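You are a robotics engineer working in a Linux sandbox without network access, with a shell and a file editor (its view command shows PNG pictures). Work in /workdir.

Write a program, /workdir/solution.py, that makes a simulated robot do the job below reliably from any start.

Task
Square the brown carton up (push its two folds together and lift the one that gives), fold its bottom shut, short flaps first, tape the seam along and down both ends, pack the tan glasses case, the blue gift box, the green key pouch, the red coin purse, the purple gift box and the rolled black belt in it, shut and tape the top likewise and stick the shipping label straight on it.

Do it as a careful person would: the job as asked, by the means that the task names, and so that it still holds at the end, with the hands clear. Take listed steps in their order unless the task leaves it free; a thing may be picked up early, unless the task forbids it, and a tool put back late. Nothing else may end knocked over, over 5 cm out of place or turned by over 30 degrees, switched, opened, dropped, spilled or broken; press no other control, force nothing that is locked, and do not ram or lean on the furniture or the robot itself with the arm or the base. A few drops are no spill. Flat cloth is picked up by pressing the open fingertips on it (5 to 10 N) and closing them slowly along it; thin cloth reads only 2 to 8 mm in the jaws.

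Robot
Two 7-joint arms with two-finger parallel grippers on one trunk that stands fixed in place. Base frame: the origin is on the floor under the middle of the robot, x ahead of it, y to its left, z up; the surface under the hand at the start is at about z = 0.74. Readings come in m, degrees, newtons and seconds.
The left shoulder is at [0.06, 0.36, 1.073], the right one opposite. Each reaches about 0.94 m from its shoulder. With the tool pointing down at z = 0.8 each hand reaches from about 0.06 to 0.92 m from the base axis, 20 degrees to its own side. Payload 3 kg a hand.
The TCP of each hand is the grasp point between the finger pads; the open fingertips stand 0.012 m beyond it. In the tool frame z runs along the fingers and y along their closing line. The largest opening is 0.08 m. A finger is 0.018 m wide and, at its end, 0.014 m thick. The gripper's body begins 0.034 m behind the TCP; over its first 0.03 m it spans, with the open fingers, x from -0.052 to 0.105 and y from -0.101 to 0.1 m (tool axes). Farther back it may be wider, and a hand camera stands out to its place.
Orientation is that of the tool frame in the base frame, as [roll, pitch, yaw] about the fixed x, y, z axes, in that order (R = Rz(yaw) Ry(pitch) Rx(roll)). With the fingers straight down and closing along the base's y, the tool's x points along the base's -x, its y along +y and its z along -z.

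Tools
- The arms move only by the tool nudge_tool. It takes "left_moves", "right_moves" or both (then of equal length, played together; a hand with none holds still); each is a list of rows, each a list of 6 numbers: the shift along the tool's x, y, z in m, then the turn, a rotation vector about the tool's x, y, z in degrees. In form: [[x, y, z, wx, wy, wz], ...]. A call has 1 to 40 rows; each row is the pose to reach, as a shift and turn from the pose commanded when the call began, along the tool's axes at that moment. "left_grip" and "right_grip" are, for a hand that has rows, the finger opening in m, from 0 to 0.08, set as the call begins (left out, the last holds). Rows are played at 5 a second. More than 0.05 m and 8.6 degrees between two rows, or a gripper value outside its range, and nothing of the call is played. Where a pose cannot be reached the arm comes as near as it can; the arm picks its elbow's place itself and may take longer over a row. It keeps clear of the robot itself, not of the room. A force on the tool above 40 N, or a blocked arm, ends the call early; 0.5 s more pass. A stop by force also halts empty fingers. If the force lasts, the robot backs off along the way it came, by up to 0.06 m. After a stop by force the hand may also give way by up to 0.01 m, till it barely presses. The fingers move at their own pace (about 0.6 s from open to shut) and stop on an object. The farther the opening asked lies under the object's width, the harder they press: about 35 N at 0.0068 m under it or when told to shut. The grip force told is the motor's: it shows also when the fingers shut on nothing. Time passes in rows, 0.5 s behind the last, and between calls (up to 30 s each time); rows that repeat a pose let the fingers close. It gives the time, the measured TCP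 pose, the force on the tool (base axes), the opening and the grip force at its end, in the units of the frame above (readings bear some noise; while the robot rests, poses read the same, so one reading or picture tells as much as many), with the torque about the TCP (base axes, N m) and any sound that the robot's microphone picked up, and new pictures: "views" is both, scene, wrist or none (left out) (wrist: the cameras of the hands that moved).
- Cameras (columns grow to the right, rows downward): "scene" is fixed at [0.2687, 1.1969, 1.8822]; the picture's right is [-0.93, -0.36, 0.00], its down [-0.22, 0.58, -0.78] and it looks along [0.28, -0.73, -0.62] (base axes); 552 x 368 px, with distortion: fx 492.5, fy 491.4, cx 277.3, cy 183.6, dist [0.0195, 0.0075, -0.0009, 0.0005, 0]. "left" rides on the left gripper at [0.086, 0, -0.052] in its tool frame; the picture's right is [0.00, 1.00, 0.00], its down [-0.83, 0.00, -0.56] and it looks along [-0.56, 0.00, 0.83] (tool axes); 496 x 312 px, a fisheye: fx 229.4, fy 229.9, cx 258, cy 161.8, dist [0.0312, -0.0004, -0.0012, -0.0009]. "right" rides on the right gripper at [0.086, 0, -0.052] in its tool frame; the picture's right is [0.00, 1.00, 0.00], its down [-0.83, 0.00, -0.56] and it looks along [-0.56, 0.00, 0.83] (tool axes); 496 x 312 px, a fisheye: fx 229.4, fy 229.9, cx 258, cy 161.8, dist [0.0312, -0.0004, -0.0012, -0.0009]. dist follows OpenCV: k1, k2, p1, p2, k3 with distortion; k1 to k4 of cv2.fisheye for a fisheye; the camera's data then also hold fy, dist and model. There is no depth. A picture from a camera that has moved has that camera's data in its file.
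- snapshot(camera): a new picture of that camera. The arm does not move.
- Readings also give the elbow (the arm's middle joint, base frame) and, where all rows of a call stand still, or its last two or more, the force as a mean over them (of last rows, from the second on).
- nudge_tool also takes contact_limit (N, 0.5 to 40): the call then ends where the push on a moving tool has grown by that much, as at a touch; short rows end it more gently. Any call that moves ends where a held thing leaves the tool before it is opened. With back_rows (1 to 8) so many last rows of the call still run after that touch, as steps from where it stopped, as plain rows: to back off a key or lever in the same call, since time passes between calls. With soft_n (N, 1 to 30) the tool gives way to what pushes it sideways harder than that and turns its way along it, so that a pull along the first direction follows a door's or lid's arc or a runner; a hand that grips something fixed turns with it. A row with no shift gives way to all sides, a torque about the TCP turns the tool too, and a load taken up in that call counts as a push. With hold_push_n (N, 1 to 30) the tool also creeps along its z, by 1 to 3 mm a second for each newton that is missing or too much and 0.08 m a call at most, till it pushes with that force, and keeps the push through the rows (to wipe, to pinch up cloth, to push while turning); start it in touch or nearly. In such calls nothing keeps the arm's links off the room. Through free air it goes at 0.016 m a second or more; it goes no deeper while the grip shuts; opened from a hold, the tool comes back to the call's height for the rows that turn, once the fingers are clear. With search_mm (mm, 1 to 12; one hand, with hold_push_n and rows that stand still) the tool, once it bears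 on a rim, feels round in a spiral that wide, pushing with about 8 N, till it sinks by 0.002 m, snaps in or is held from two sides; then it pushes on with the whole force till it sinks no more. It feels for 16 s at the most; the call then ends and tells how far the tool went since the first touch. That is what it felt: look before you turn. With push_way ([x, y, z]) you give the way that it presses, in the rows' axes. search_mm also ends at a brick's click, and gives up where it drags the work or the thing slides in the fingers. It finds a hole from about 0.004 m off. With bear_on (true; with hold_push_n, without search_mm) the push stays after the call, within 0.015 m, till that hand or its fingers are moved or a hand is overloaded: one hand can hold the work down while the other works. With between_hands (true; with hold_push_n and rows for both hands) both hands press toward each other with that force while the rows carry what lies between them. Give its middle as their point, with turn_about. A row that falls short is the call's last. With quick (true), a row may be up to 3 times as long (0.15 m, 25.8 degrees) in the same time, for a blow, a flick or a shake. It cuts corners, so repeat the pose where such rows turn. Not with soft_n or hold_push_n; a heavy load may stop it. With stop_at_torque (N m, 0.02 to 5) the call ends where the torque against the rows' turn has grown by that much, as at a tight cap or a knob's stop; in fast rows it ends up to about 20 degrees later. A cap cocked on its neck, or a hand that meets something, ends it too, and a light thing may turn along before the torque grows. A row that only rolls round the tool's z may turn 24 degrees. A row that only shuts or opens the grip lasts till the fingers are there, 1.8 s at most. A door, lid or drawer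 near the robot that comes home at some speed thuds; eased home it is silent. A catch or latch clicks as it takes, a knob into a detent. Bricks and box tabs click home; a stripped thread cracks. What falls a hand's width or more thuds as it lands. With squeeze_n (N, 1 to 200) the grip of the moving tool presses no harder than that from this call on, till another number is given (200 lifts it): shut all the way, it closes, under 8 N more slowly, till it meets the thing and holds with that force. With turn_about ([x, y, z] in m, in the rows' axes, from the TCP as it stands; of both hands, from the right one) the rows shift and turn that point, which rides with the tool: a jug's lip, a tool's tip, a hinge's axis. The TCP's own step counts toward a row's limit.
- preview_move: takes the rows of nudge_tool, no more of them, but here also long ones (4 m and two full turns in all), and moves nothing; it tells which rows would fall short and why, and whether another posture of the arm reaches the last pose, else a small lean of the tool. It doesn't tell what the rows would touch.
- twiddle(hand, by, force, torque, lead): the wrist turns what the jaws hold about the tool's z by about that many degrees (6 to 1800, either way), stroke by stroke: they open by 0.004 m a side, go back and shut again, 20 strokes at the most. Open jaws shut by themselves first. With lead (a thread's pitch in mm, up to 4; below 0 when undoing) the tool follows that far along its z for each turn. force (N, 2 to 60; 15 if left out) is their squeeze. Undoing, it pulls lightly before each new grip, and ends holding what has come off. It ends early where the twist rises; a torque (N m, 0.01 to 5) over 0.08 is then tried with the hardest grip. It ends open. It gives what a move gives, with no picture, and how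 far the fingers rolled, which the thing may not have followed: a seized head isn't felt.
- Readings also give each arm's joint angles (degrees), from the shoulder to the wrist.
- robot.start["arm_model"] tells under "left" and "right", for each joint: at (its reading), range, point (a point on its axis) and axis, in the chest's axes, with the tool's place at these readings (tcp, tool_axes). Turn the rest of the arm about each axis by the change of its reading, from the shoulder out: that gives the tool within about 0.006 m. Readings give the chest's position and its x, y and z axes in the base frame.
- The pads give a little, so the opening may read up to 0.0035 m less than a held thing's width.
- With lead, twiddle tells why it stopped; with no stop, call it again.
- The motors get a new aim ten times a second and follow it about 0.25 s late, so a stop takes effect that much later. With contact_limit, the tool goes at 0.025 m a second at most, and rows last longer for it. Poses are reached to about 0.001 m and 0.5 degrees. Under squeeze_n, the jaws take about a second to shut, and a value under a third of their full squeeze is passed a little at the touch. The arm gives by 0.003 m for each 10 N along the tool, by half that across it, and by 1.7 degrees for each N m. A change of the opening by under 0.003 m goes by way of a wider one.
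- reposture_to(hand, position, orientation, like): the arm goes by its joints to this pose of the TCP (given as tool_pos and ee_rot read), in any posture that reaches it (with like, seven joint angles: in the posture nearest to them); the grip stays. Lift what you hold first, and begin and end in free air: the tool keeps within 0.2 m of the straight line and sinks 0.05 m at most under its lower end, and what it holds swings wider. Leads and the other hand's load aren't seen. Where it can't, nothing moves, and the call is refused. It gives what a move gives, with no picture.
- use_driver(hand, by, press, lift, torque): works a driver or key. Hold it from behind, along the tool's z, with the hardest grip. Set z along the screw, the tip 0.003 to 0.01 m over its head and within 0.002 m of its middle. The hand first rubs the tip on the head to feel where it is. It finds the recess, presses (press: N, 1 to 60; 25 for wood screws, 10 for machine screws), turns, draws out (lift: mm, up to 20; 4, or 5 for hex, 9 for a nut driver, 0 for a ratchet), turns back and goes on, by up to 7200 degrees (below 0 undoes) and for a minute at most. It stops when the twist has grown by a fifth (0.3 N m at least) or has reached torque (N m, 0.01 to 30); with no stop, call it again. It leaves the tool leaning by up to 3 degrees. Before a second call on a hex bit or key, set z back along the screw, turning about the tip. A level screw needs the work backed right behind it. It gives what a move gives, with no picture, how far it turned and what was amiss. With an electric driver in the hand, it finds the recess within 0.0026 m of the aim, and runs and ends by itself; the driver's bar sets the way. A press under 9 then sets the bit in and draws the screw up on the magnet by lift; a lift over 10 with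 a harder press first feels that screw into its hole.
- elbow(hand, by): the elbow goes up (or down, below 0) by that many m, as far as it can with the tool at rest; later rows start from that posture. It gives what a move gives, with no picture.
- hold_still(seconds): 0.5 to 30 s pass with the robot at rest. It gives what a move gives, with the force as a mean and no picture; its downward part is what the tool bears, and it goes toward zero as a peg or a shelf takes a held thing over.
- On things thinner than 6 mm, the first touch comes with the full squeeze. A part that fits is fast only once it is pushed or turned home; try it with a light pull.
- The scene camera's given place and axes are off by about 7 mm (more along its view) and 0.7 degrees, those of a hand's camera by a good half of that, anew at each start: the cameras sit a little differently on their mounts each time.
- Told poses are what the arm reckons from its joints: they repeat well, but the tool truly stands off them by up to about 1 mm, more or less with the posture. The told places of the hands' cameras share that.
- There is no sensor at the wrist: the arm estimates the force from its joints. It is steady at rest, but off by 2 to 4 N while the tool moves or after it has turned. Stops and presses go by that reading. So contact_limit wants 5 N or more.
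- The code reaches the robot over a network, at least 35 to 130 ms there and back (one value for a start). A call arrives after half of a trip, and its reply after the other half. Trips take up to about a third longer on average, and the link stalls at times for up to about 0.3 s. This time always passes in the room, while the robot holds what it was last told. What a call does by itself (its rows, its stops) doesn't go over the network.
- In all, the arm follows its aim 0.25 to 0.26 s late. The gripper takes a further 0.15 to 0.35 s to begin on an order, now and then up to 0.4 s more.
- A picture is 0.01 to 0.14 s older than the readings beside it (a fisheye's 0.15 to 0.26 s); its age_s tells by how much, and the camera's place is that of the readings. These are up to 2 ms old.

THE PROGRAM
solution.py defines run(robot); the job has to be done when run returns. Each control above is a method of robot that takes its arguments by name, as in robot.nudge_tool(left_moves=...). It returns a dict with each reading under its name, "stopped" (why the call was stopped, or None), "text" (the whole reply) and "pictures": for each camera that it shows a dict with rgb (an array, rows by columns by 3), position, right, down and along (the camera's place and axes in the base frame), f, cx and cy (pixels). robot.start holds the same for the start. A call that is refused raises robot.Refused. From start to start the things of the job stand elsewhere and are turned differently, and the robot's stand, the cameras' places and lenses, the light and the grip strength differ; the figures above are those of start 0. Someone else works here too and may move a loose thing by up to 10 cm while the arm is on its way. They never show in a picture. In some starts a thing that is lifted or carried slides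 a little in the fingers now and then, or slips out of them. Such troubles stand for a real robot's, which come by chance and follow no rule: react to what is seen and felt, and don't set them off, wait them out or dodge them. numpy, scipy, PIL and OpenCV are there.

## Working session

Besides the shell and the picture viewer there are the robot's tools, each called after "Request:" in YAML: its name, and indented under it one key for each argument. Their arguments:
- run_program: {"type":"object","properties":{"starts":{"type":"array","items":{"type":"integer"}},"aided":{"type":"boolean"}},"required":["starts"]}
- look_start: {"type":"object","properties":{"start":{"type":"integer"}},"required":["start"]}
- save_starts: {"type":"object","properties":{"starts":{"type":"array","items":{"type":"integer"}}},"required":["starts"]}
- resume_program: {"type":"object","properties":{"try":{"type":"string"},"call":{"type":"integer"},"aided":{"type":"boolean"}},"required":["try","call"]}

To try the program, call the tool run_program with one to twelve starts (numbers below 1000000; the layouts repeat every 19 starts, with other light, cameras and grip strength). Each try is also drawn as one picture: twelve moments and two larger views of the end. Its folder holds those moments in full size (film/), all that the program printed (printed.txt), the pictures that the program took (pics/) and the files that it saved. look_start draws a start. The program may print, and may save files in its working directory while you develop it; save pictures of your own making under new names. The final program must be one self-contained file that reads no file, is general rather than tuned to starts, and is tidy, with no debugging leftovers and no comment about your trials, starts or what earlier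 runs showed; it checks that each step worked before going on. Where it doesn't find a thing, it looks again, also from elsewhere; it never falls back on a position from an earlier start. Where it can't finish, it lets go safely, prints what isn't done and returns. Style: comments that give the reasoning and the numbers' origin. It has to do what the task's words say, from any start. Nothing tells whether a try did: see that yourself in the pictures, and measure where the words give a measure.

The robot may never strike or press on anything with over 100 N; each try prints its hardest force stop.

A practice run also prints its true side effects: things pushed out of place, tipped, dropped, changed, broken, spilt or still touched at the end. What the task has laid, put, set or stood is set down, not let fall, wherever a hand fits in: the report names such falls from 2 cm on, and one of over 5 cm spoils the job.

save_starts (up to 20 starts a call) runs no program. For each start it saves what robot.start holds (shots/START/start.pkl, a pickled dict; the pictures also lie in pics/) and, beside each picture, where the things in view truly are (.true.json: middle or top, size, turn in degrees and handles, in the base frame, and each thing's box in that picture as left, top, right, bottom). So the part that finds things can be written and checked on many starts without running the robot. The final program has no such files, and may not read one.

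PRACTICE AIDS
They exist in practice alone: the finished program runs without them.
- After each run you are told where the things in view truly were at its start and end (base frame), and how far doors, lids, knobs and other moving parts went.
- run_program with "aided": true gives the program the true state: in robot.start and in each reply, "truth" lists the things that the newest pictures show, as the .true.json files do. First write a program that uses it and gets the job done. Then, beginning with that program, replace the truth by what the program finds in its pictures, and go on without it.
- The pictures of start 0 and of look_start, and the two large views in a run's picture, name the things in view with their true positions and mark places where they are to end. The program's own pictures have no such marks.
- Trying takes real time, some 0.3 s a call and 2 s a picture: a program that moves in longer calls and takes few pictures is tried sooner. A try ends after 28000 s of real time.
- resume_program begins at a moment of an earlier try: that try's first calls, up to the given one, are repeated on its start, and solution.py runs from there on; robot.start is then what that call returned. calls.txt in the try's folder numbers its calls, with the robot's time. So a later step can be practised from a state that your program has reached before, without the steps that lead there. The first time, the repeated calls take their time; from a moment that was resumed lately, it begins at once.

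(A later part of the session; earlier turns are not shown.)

View /workdir/v/a.png

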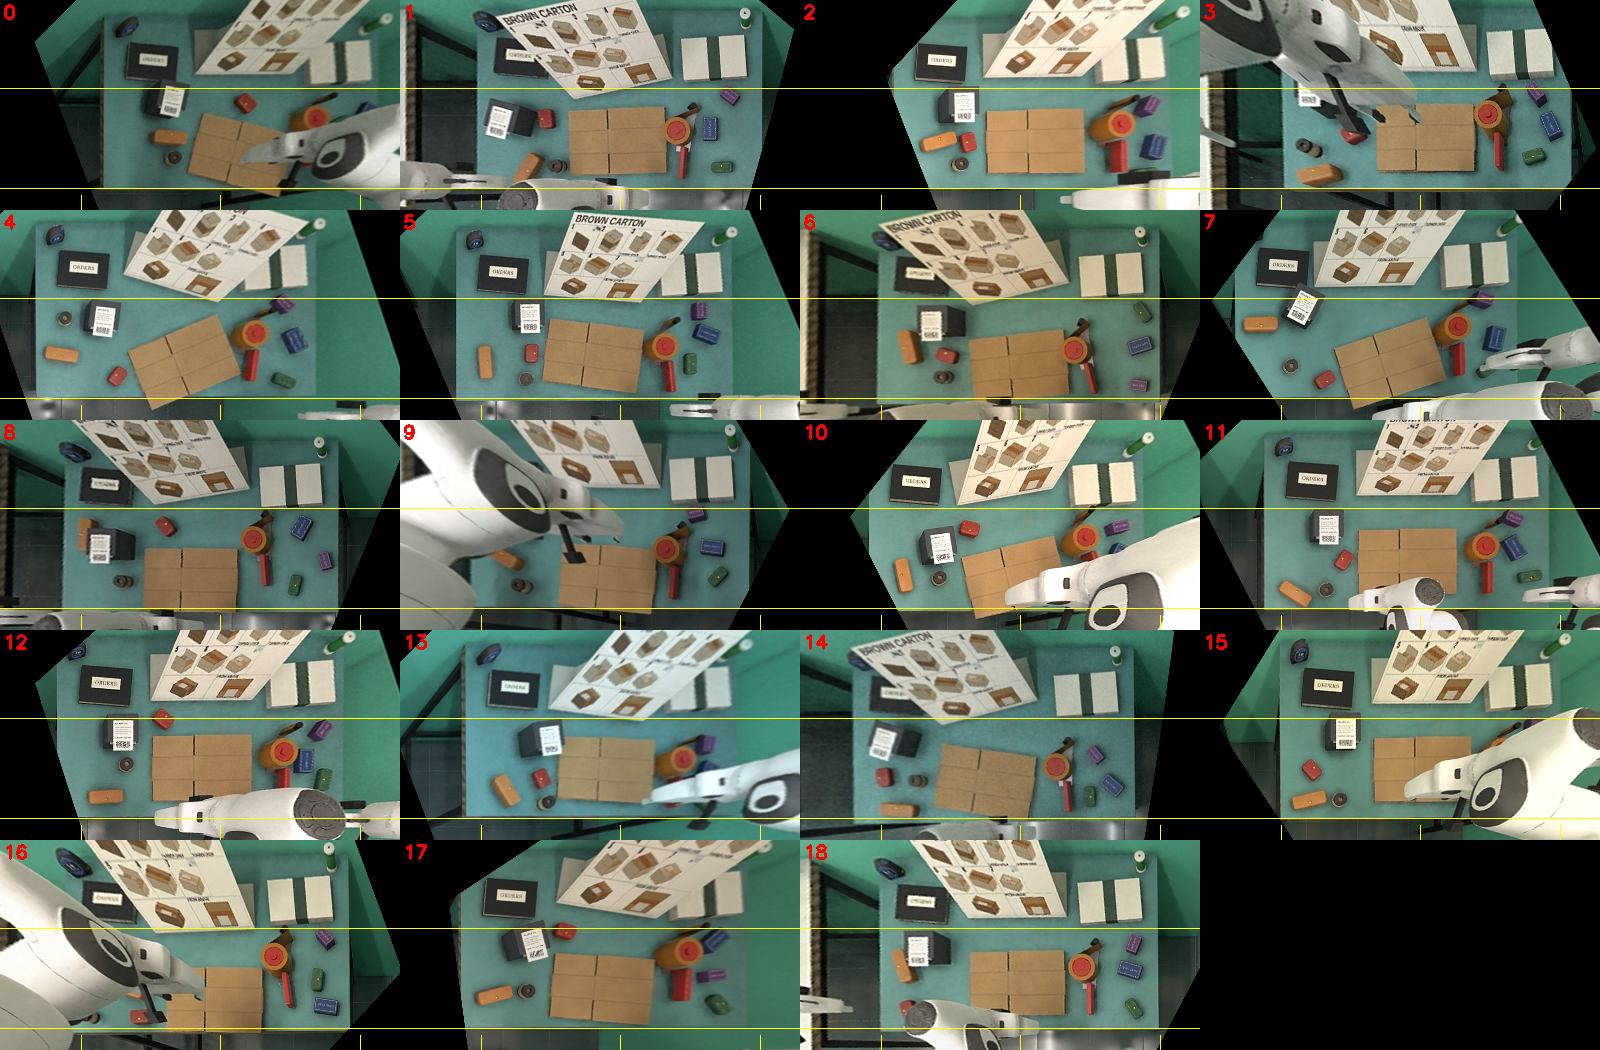

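```bash
cd /workdir && ls dev && cat dev/base0.py dev/cam0.py
```

```text
base0.py
cam0.py
crop.py
e1.py
e10.py
e11.py
e12.py
e13.py
e14.py
e15.py
e16.py
e17.py
e18.py
e19.py
e2.py
e20.py
e21.py
e22.py
e23.py
e3.py
e4.py
e5.py
e6.py
e7.py
e8.py
e9.py
g.py
last.sh
lay.py
mont.py
reach.py
show.sh
import numpy as np, cv2, pickle, builtins
def print(*a):
    with open('log.txt','a') as f: builtins.print(*a,file=f)
from scipy.spatial.transform import Rotation as Rot, Slerp
def unit(v):
    v=np.asarray(v,float); return v/np.linalg.norm(v)
def rot(axis,deg): return Rot.from_rotvec(unit(axis)*np.radians(deg)).as_matrix()
X,Y,Z=np.eye(3)
DOWN=np.diag([-1.,1,-1])
def pose(p,R=np.eye(3)):
    T=np.eye(4); T[:3,:3]=R; T[:3,3]=p; return T
def interp(A,B,s):
    r=Rot.from_matrix(A[:3,:3].T@B[:3,:3]).as_rotvec()
    return pose(A[:3,3]*(1-s)+B[:3,3]*s,A[:3,:3]@Rot.from_rotvec(r*s).as_matrix())
def dist(A,B):
    return np.linalg.norm(A[:3,3]-B[:3,3]),np.degrees(Rot.from_matrix(A[:3,:3].T@B[:3,:3]).magnitude())
class Bot:
    def __init__(s,robot):
        s.r=robot; s.last=robot.start; s.cmd={h:s.meas(h) for h in('left','right')}; s.n=0
    def meas(s,h):
        return pose(s.last[h+'_tool_pos'],Rot.from_euler('xyz',s.last[h+'_ee_rot'],degrees=True).as_matrix())
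    def go(s,left=None,right=None,step=0.04,ang=7,verbose=False,**kw):
        W={h:(w if isinstance(w,list) else [w]) for h,w in(('left',left),('right',right)) if w is not None}
        n=max(len(w) for w in W.values())
        rows={h:[] for h in W}; cur={h:s.cmd[h] for h in W}
        for i in range(n):
            nxt={h:W[h][min(i,len(W[h])-1)] for h in W}
            k=max(1,max(int(np.ceil(max(dist(cur[h],nxt[h])[0]/step,dist(cur[h],nxt[h])[1]/ang)-1e-6)) for h in W))
            for h in W: rows[h]+=[interp(cur[h],nxt[h],(j+1)/k) for j in range(k)]
            cur=nxt
        N=len(next(iter(rows.values())))
        views=kw.pop('views',None)
        for a in range(0,N,40):
            args=dict(kw)
            for h in W:
                I=np.linalg.inv(s.cmd[h]); rr=[]
                for T in rows[h][a:a+40]:
                    D=I@T; rr.append([float(x) for x in D[:3,3]]+[float(x) for x in Rot.from_matrix(D[:3,:3]).as_rotvec(degrees=True)])
                args[h+'_moves']=rr
            if views and a+40>=N: args['views']=views
            s.last=s.r.nudge_tool(**args)
            if verbose: print(s.last['text'])
            for l in s.last['text'].split('\n'):
                if not l.startswith(('left_','right_','clock','chest','left joints','right joints','stopped in','stops so far','heard')) and 'out of reach' not in l: print('   !',l[:300])
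            for h in W:
                T=rows[h][min(a+40,N)-1]; d=dist(T,s.meas(h))
                if s.last['stopped'] or 'hold_push_n' in kw or 'soft_n' in kw or (h+" hand out of reach") in s.last["text"]:
                    print('resync',h,(s.last['stopped'] or '')[:70],np.round(d,4),*[l[55:] for l in s.last['text'].split('\n') if 'out of reach' in l]); s.cmd[h]=s.meas(h)
                else: s.cmd[h]=T
            if s.last['stopped']: break
        return s.last
    def snap(s,cam,name=None):
        r=s.r.snapshot(camera=cam); p=r['pictures'][cam]
        if name: pickle.dump(dict(pic=p,truth=r.get('truth'),L=s.meas('left'),R=s.meas('right')),open(name+'.pkl','wb'))
        s.truth=r.get('truth')
        return p
    def rep(s,tag='',hs='LR'):
        l=s.last; o=''
        for h in('left','right'):
            if h[0].upper() in hs: o+=' |%s %s F%s w%.1f'%(h[0].upper(),' '.join('%.0f'%(x*1000) for x in l[h+'_tool_pos']),np.round(l[h+'_wrist_force']).astype(int),l[h+'_grip_width']*1000)
        print(tag,o,*[v for k,v in l.items() if 'sound' in k or 'hear' in k or 'micro' in k])
CAMP=np.array([0.086,0,-0.052]); CAMA=unit([-0.5625,0,0.8268])
def look(target,d,R):
    """tool pose so camera looks at target from distance d"""
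    c=np.asarray(target)-R@CAMA*d
    return pose(c-R@CAMP,R)
def tr(b,cams=('scene',),keys=('carton',)):
    d={}
    for c in cams:
        b.snap(c)
        for t in b.truth: d[t['name']]=t
    o=[]
    for n,t in d.items():
        if any(k in n for k in keys):
            if 'now' in t: o.append('%s=%g'%(n.replace('brown carton ',''),t['now']))
            else: o.append('%s %s yaw %s tilt %s'%(n,t.get('centre',t.get('top')),t.get('yaw'),t.get('tilt')))
    print('   TRUTH','; '.join(o))
LIM=np.array([[-164,164],[-99,99],[-164,164],[6,174],[-164,164],[-33,179],[-209,119]],float)
LINK=np.array([[0,0,0],[0,0,0],[0,0,0],[0.0825,0,0.316],[-0.0825,0,0.384],[0,0,0],[-0.088,0,0]])
def fk(h,q):
    s=1 if h=='right' else -1
    p=np.array([0.06,-0.36*s,1.073]); R=np.eye(3); P=[];A=[]
    for i in range(7):
        p=p+R@LINK[i]; a=np.radians(q[i])
        if i%2:
            A.append(R[:,1]); c,n=np.cos(a),np.sin(a); R=R@np.array([[c,0,n],[0,1,0],[-n,0,c]])
        else:
            A.append(s*R[:,2]); c,n=np.cos(a),s*np.sin(a); R=R@np.array([[c,-n,0],[n,c,0],[0,0,1]])
        P.append(p)
    return pose(p+0.207*R[:,2],R),np.array(P),np.array(A)
def ik(h,T,q,it=30,centre=0.0):
    q=np.array(q,float)
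    for k in range(it):
        F,P,A=fk(h,q)
        e=np.r_[T[:3,3]-F[:3,3],0.3*Rot.from_matrix(T[:3,:3]@F[:3,:3].T).as_rotvec()]
        if np.abs(e).max()<1e-4 and (not centre or k>it*0.7): break
        J=np.vstack([np.cross(A,F[:3,3]-P).T,0.3*A.T])
        Ji=J.T@np.linalg.inv(J@J.T+1e-4*np.eye(6)); dq=Ji@e
        if centre and k<=it*0.7:
            u=(q-LIM.mean(1))/(np.diff(LIM)[:,0]/2); dq+=(np.eye(7)-Ji@J)@(-centre*u**3)
        dq*=min(1,0.3/(np.abs(dq).max()+1e-9))
        q=np.clip(q+np.degrees(dq),LIM[:,0],LIM[:,1])
    return q,np.linalg.norm(e)
def track(h,q,W):
    A=fk(h,q)[0]; worst=0; mar=999
    for B in W:
        d=dist(A,B); k=max(1,int(np.ceil(max(d[0]/0.03,d[1]/6))))
        for j in range(k):
            q,e=ik(h,interp(A,B,(j+1)/k),q); worst=max(worst,e); mar=min(mar,np.abs(q[:,None]-LIM).min())
        A=B
    return q,worst,mar
def H(h,roll,tilt=0):
    s=1 if h=='left' else -1
    z=np.array([0,-s,0.]); x=Z; R=np.array([x,np.cross(z,x),z]).T
    return rot(X,s*tilt)@rot(Y,roll)@R
def at(p,R,q=(0,0,0.012)): return pose(np.array(p,float)-R@np.array(q,float),R)
def project(p,P):
    P=np.asarray(P,float); d=P-p['position']
    x,y,z=d@p['right'],d@p['down'],d@p['along']; k=p['dist']
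    if p['model']=='fisheye':
        r=np.hypot(x,y)+1e-12; t=np.arctan2(r,z); t2=t*t
        s=t*(1+t2*(k[0]+t2*(k[1]+t2*(k[2]+t2*k[3]))))/r; u,v=x*s,y*s
    else:
        x,y=x/z,y/z; r2=x*x+y*y; g=1+r2*(k[0]+r2*(k[1]+r2*k[4]))
        u=x*g+2*k[2]*x*y+k[3]*(r2+2*x*x); v=y*g+k[2]*(r2+2*y*y)+2*k[3]*x*y
    return np.stack([p['cx']+p['f']*u,p['cy']+p['fy']*v],-1)
def ortho(p,o,eu,ev,nu,nv,res):
    U,V=np.meshgrid(np.arange(nu),np.arange(nv))
    P=np.asarray(o)+res*(U[...,None]*np.asarray(eu)+V[...,None]*np.asarray(ev))
    m=project(p,P).astype(np.float32)
    return cv2.remap(p['rgb'],m[...,0],m[...,1],cv2.INTER_CUBIC)
def load(f):
    import json
    p=json.load(open(f[:-4]+'.json')); p={k:(np.array(v) if isinstance(v,list) else v) for k,v in p.items()}
    p['rgb']=cv2.imread(f)[...,::-1].copy(); return p
```

```bash
cd /workdir/dev && for f in e4.py e5.py e6.py e7.py e10.py; do echo "#### $f"; cat $f; done
```

```text
#### e4.py
A,B=0.236,0.166
def hand(b):
    b.go(left=pose([0.6,0.15,1.0],DOWN),right=look([0.575,0.15,1.07],0.27,rot(Z,90)@rot(Y,-55.8)@DOWN)); b.snap('right','h1')
    b.go(left=pose([0.575,0.15,1.0],rot(Z,90)@DOWN)); b.snap('right','h2')
    b.go(left=pose([0.575,0.02,1.08],rot(Z,-90)@DOWN)); b.snap('right','h3')
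    b.go(left=pose([0.575,0.10,1.08],rot(Z,-90)@DOWN))
    b.go(left=pose([0.60,0.09,1.05],DOWN)); b.snap('right','h4')
def square(b):
    # slide nearer
    b.go(left=look([0.62,-0.05,0.78],0.38,rot(Z,-30)@rot(Y,-5)@DOWN),right=pose([0.738,-0.13,0.80],DOWN))
    b.go(right=pose([0.738,-0.13,0.763],DOWN),step=0.01); b.rep('press')
    b.go(right=pose([0.62,-0.13,0.763],DOWN),step=0.02); b.rep('slid')
    b.go(right=pose([0.62,-0.13,0.82],DOWN)); tr(b,('left',),('wall','carton inside'))
    x=0.62; yl=0.155; yr=-0.256; w=0.07
    RL=rot(X,-10)@rot(Z,-90)@DOWN
    pts=np.array([[-0.009,0,0.012],[-0.052,0,-0.05],[-0.052,0,-0.1]])@RL.T
    def tl(y,th,pre):
        t=np.radians(th); z=0.7545
        need=[y-pts[0,1]]+[y-(z+p[2]-0.744)/np.tan(t)-p[1] for p in pts[1:]]
        return pose([x,max(need)-pre,z],RL)
    def tR(y,z,t,zc=0.004):
        R=rot(X,t)@DOWN; return pose(np.array([x,y,z])-R@np.array([0,-w/2,zc]),R)
    up=pose([0,0,0.08])
    b.go(left=up@tl(yl,2,-0.008),right=up@tR(yr-0.008,0.753,14),left_grip=0.04,right_grip=w)
    b.go(left=tl(yl,2,-0.008),right=tR(yr-0.008,0.753,14),step=0.02); b.rep('down')
    b.go(left=tl(yl,2,0.008),right=tR(yr+0.006,0.753,14),step=0.005); b.rep('pre')
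    def P(th):
        t=np.radians(th); d=B*(1-np.cos(t)); pre=np.interp(th,[30,60],[0.007,0.002])
        tilt=np.interp(th,[20,90],[14,35])
        y=yr+0.25*d; z=0.748+0.168*np.sin(t)      # outer corner
        R=rot(X,tilt)@DOWN
        # inner tip on the top wall, outer tip (or pad) on the right wall
        dz=w*np.sin(np.radians(tilt)); ang=max(np.radians(th),np.radians(90-tilt))
        return tl(yl-0.75*d,th,pre),tR(y+dz/np.tan(ang)+pre,max(0.7455,z-dz+np.interp(th,[50,90],[0.005,0.002])),tilt,0.012)
    p=2
    for th in (20,35,50,70,90):
        W=[P(a) for a in np.linspace(p,th,7)[1:]]; p=th
        b.go(left=[w_[0] for w_ in W],right=[w_[1] for w_ in W],step=0.015); b.rep(str(th))
        tr(b,('right',),('wall',))
    for k in range(3):
        b.go(right=pose([0,0,-0.003])@b.cmd['right']); b.rep('dn')
    b.go(left=[pose([0,0.03,0.06])@b.cmd['left'],pose([0.5,0.25,0.95],rot(Z,-45)@DOWN),look([0.55,-0.08,0.82],0.32,rot(Z,-20)@rot(Y,-35)@DOWN)],step=0.03); b.rep('left off')
    tr(b,('left',),('wall','front bottom'))
def run(robot):
    b=Bot(robot); k=robot.start['left_tool_pos'][1]
    if abs(k-0.2195)<1e-3: hand(b)
    else: square(b)
#### e5.py
def run(robot):
    b=Bot(robot); w=0.07; B=0.170
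    b.cmd['right']=pose([0,0,-0.0045])@b.cmd['right']
    tip=np.array([0,w/2,0.012]); p0=(b.cmd['right']@np.r_[tip,1])[:3]; th0=np.radians(95.7); ey=rot(Z,-4)@Y
    def P(th,lift=0):
        t=np.radians(th); al=np.pi-t; tilt=min(35,np.degrees(al-np.arcsin(0.058*np.sin(al)/w)))
        R=rot(X,tilt)@DOWN
        return pose(p0-ey*B*(np.cos(t)-np.cos(th0))+Z*(B*(np.sin(t)-np.sin(th0))+lift)-R@tip,R)
    p=96
    for th in(115,135,150,135,120,105,90):
        b.go(right=[P(a,0 if th>p else 0.005) for a in np.linspace(p,th,6)[1:]]); p=th; b.rep(str(th),'R'); tr(b,('left',),('right wall','front bottom'))
    b.go(right=pose([0,0,0.05])@b.cmd['right'],step=0.01); tr(b,('left',),('right wall','front bottom'))
    robot.hold_still(seconds=10); tr(b,('left',),('right wall','front bottom'))
#### e6.py
def run(robot):
    b=Bot(robot)
    C=pose([0.650,-0.1135,0.828],rot(Z,-3))
    def hands(C,gap):
        return dict(left=C@at([0,0.123+gap-0.004,0.035],H('left',-30)),right=C@at([0,-0.123-gap-0.004,0.035],H('right',-30)))
    w=hands(C,0.03)
    b.go(left=[pose([0.5,0.2,1.0],DOWN),pose([0,0.05,0.08])@w['left'],w['left']],right=[pose([0.6,-0.33,1.02],DOWN),pose([0,-0.03,0.08])@w['right'],w['right']],left_grip=0.05,right_grip=0.05); b.rep()
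    b.go(**hands(C,-0.003),step=0.01); b.rep('pinch')
    W=[hands(pose([0.65+0.03*s,-0.11+0.07*s,0.90],rot(Z,-3+3*s)@rot(Y,90*s)),-0.003) for s in np.linspace(0,1,14)]
    C=pose([0.68,-0.04,0.885],rot(Y,90)); W.append(hands(C,-0.003))
    b.go(left=[w['left'] for w in W],right=[w['right'] for w in W],step=0.02); b.rep('turned'); tr(b,('scene',),('carton',))
    C=pose([0.68,-0.04,0.877],rot(Y,90))
    b.go(**hands(C,-0.003),step=0.004); b.rep('set')
    b.go(**hands(C,0.03),step=0.01); b.rep('free')
    b.go(left=[pose([0,0.04,0.2])@b.cmd['left'],look([0.68,-0.04,0.95],0.33,rot(Z,-60)@DOWN)],right=[pose([0,-0.04,0.2])@b.cmd['right'],look([0.68,-0.04,0.95],0.33,rot(Z,60)@rot(Y,-20)@DOWN)])
    tr(b,('left','right','scene'),('carton',))
#### e7.py
C=np.array([0.6795,-0.0425,0.923])
def S(h,phi,r=0.055,off=0.003):
    s=1 if h=='left' else -1; t=np.radians(phi)
    p=C+[0.028,s*(0.122-r*np.sin(t)+off*np.cos(t)),r*np.cos(t)+off*np.sin(t)]
    k=0.054 if phi<=90 else 0.04
    if phi>90: p=p+[0,s*0.014*max(0,1-(phi-90)/20),0]
    return at(p,DOWN,(0,-s*k,0.012))
def run(robot):
    b=Bot(robot)
    b.go(left=[pose([0.7,0.2,1.06],H('left',20)),pose([0.7,0.2,1.06],H('left',-20,60)),pose([0,0.02,0.07])@S('left',0),pose([0,0.02,0])@S('left',0)],
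         right=[pose([0.7,-0.28,1.06],H('right',20)),pose([0.7,-0.28,1.06],H('right',-20,60)),pose([0,-0.02,0.07])@S('right',0),pose([0,-0.02,0])@S('right',0)],left_grip=0.08,right_grip=0.08); b.rep()
    p=0
    for phi in (45,90,20,110,40,130,60):
        b.go(**{h:[S(h,a) for a in np.linspace(p,phi,int(abs(phi-p)/10)+2)[1:]] for h in('left','right')},**(dict(contact_limit=20) if phi>90 else {})); p=phi; b.rep(str(phi))
        tr(b,('scene',),('bottom flap','inside','left wall'))
#### e10.py
BX=pose([0.65,-0.02,0.927],rot(Z,-12))
NOSE=np.array([-0.196,-0.034,0]);RG=np.array([Z,-Y,X]).T
def G(x,z,a,y=0): return BX@at([x,y,z],rot(Z,90)@rot(X,a)@RG,NOSE)
def Lf(h,phi,r=0.055,off=0.003):
    s=1 if h=='left' else -1; t=np.radians(phi)
    p=[0,s*(0.087-r*np.sin(t)+off*np.cos(t)),r*np.cos(t)+off*np.sin(t)]
    return BX@at(p,rot(X,-s*25)@rot(Z,-s*90)@DOWN,(-0.009 if phi<60 else 0.009,0,0.012))
def run(robot):
    b=Bot(robot)
    b.go(left=pose([0.71,0.1,1.06],DOWN),right=pose([0.71,-0.19,1.06],DOWN))
    B0=pose([0.6825,-0.0325,0.927],rot(Z,-87)); g=pose([0,-0.087,0.072],rot(Z,180)@DOWN)
    b.go(left=pose([0.68,0.25,1.08],rot(Z,-102)@DOWN),right=[pose([0.62,-0.19,1.06],rot(Z,80)@DOWN),pose([0,0,0.06])@B0@g,B0@g],right_grip=0.04)
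    b.go(right=B0@g,right_grip=0,squeeze_n=15)
    b.go(right=[interp(B0,BX,s)@g for s in np.linspace(0,1,14)])
    b.go(right=BX@g,right_grip=0.04,squeeze_n=200)
    b.go(left=[b.cmd['left']]*2+[pose([0,0.02,0.07])@Lf('left',0),pose([0,0.02,0])@Lf('left',0)],
         right=[pose([0,0,0.07])@BX@g,pose([0.62,-0.2,1.08],rot(Z,80)@DOWN),pose([0,-0.02,0.07])@Lf('right',0),pose([0,-0.02,0])@Lf('right',0)],right_grip=0.08); b.rep()
    p=0
    for phi in (25,35,45,60,90,30):
        b.go(**{h:[Lf(h,a) for a in np.linspace(p,phi,int(abs(phi-p)/10)+2)[1:]] for h in('left','right')}); p=phi; b.rep(str(phi))
        tr(b,('scene',),('bottom flap',))
        if b.last['stopped']: return
    RL=rot(Y,-15)@DOWN
    b.go(left=[pose([0,0.02,0.06])@b.cmd['left'],pose([0.63,0.08,1.05],rot(Z,-60)@DOWN),BX@at([-0.06,0,0.09],RL)],right=[pose([0,-0.06,0.06])@b.cmd['right'],pose([0.68,-0.3,1.05],rot(Z,40)@DOWN),pose([0.70,-0.367,0.95],DOWN)],right_grip=0.05)
    b.go(left=BX@at([-0.06,0,0.000],RL),right=pose([0.70,-0.367,0.769],DOWN),step=0.02); b.rep('held')
    b.go(right=b.cmd['right'],right_grip=0)
    b.go(right=[pose([0.70,-0.367,1.1],DOWN),pose([-0.02,-0.15,0])@G(0.16,0.03,5),G(0.16,0.03,5),G(0.15,-0.05,5)]); b.rep('ready'); print(b.last['right_joint angles'])
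    tr(b,('left','right','scene'),('bottom flap','inside','tape'))
```

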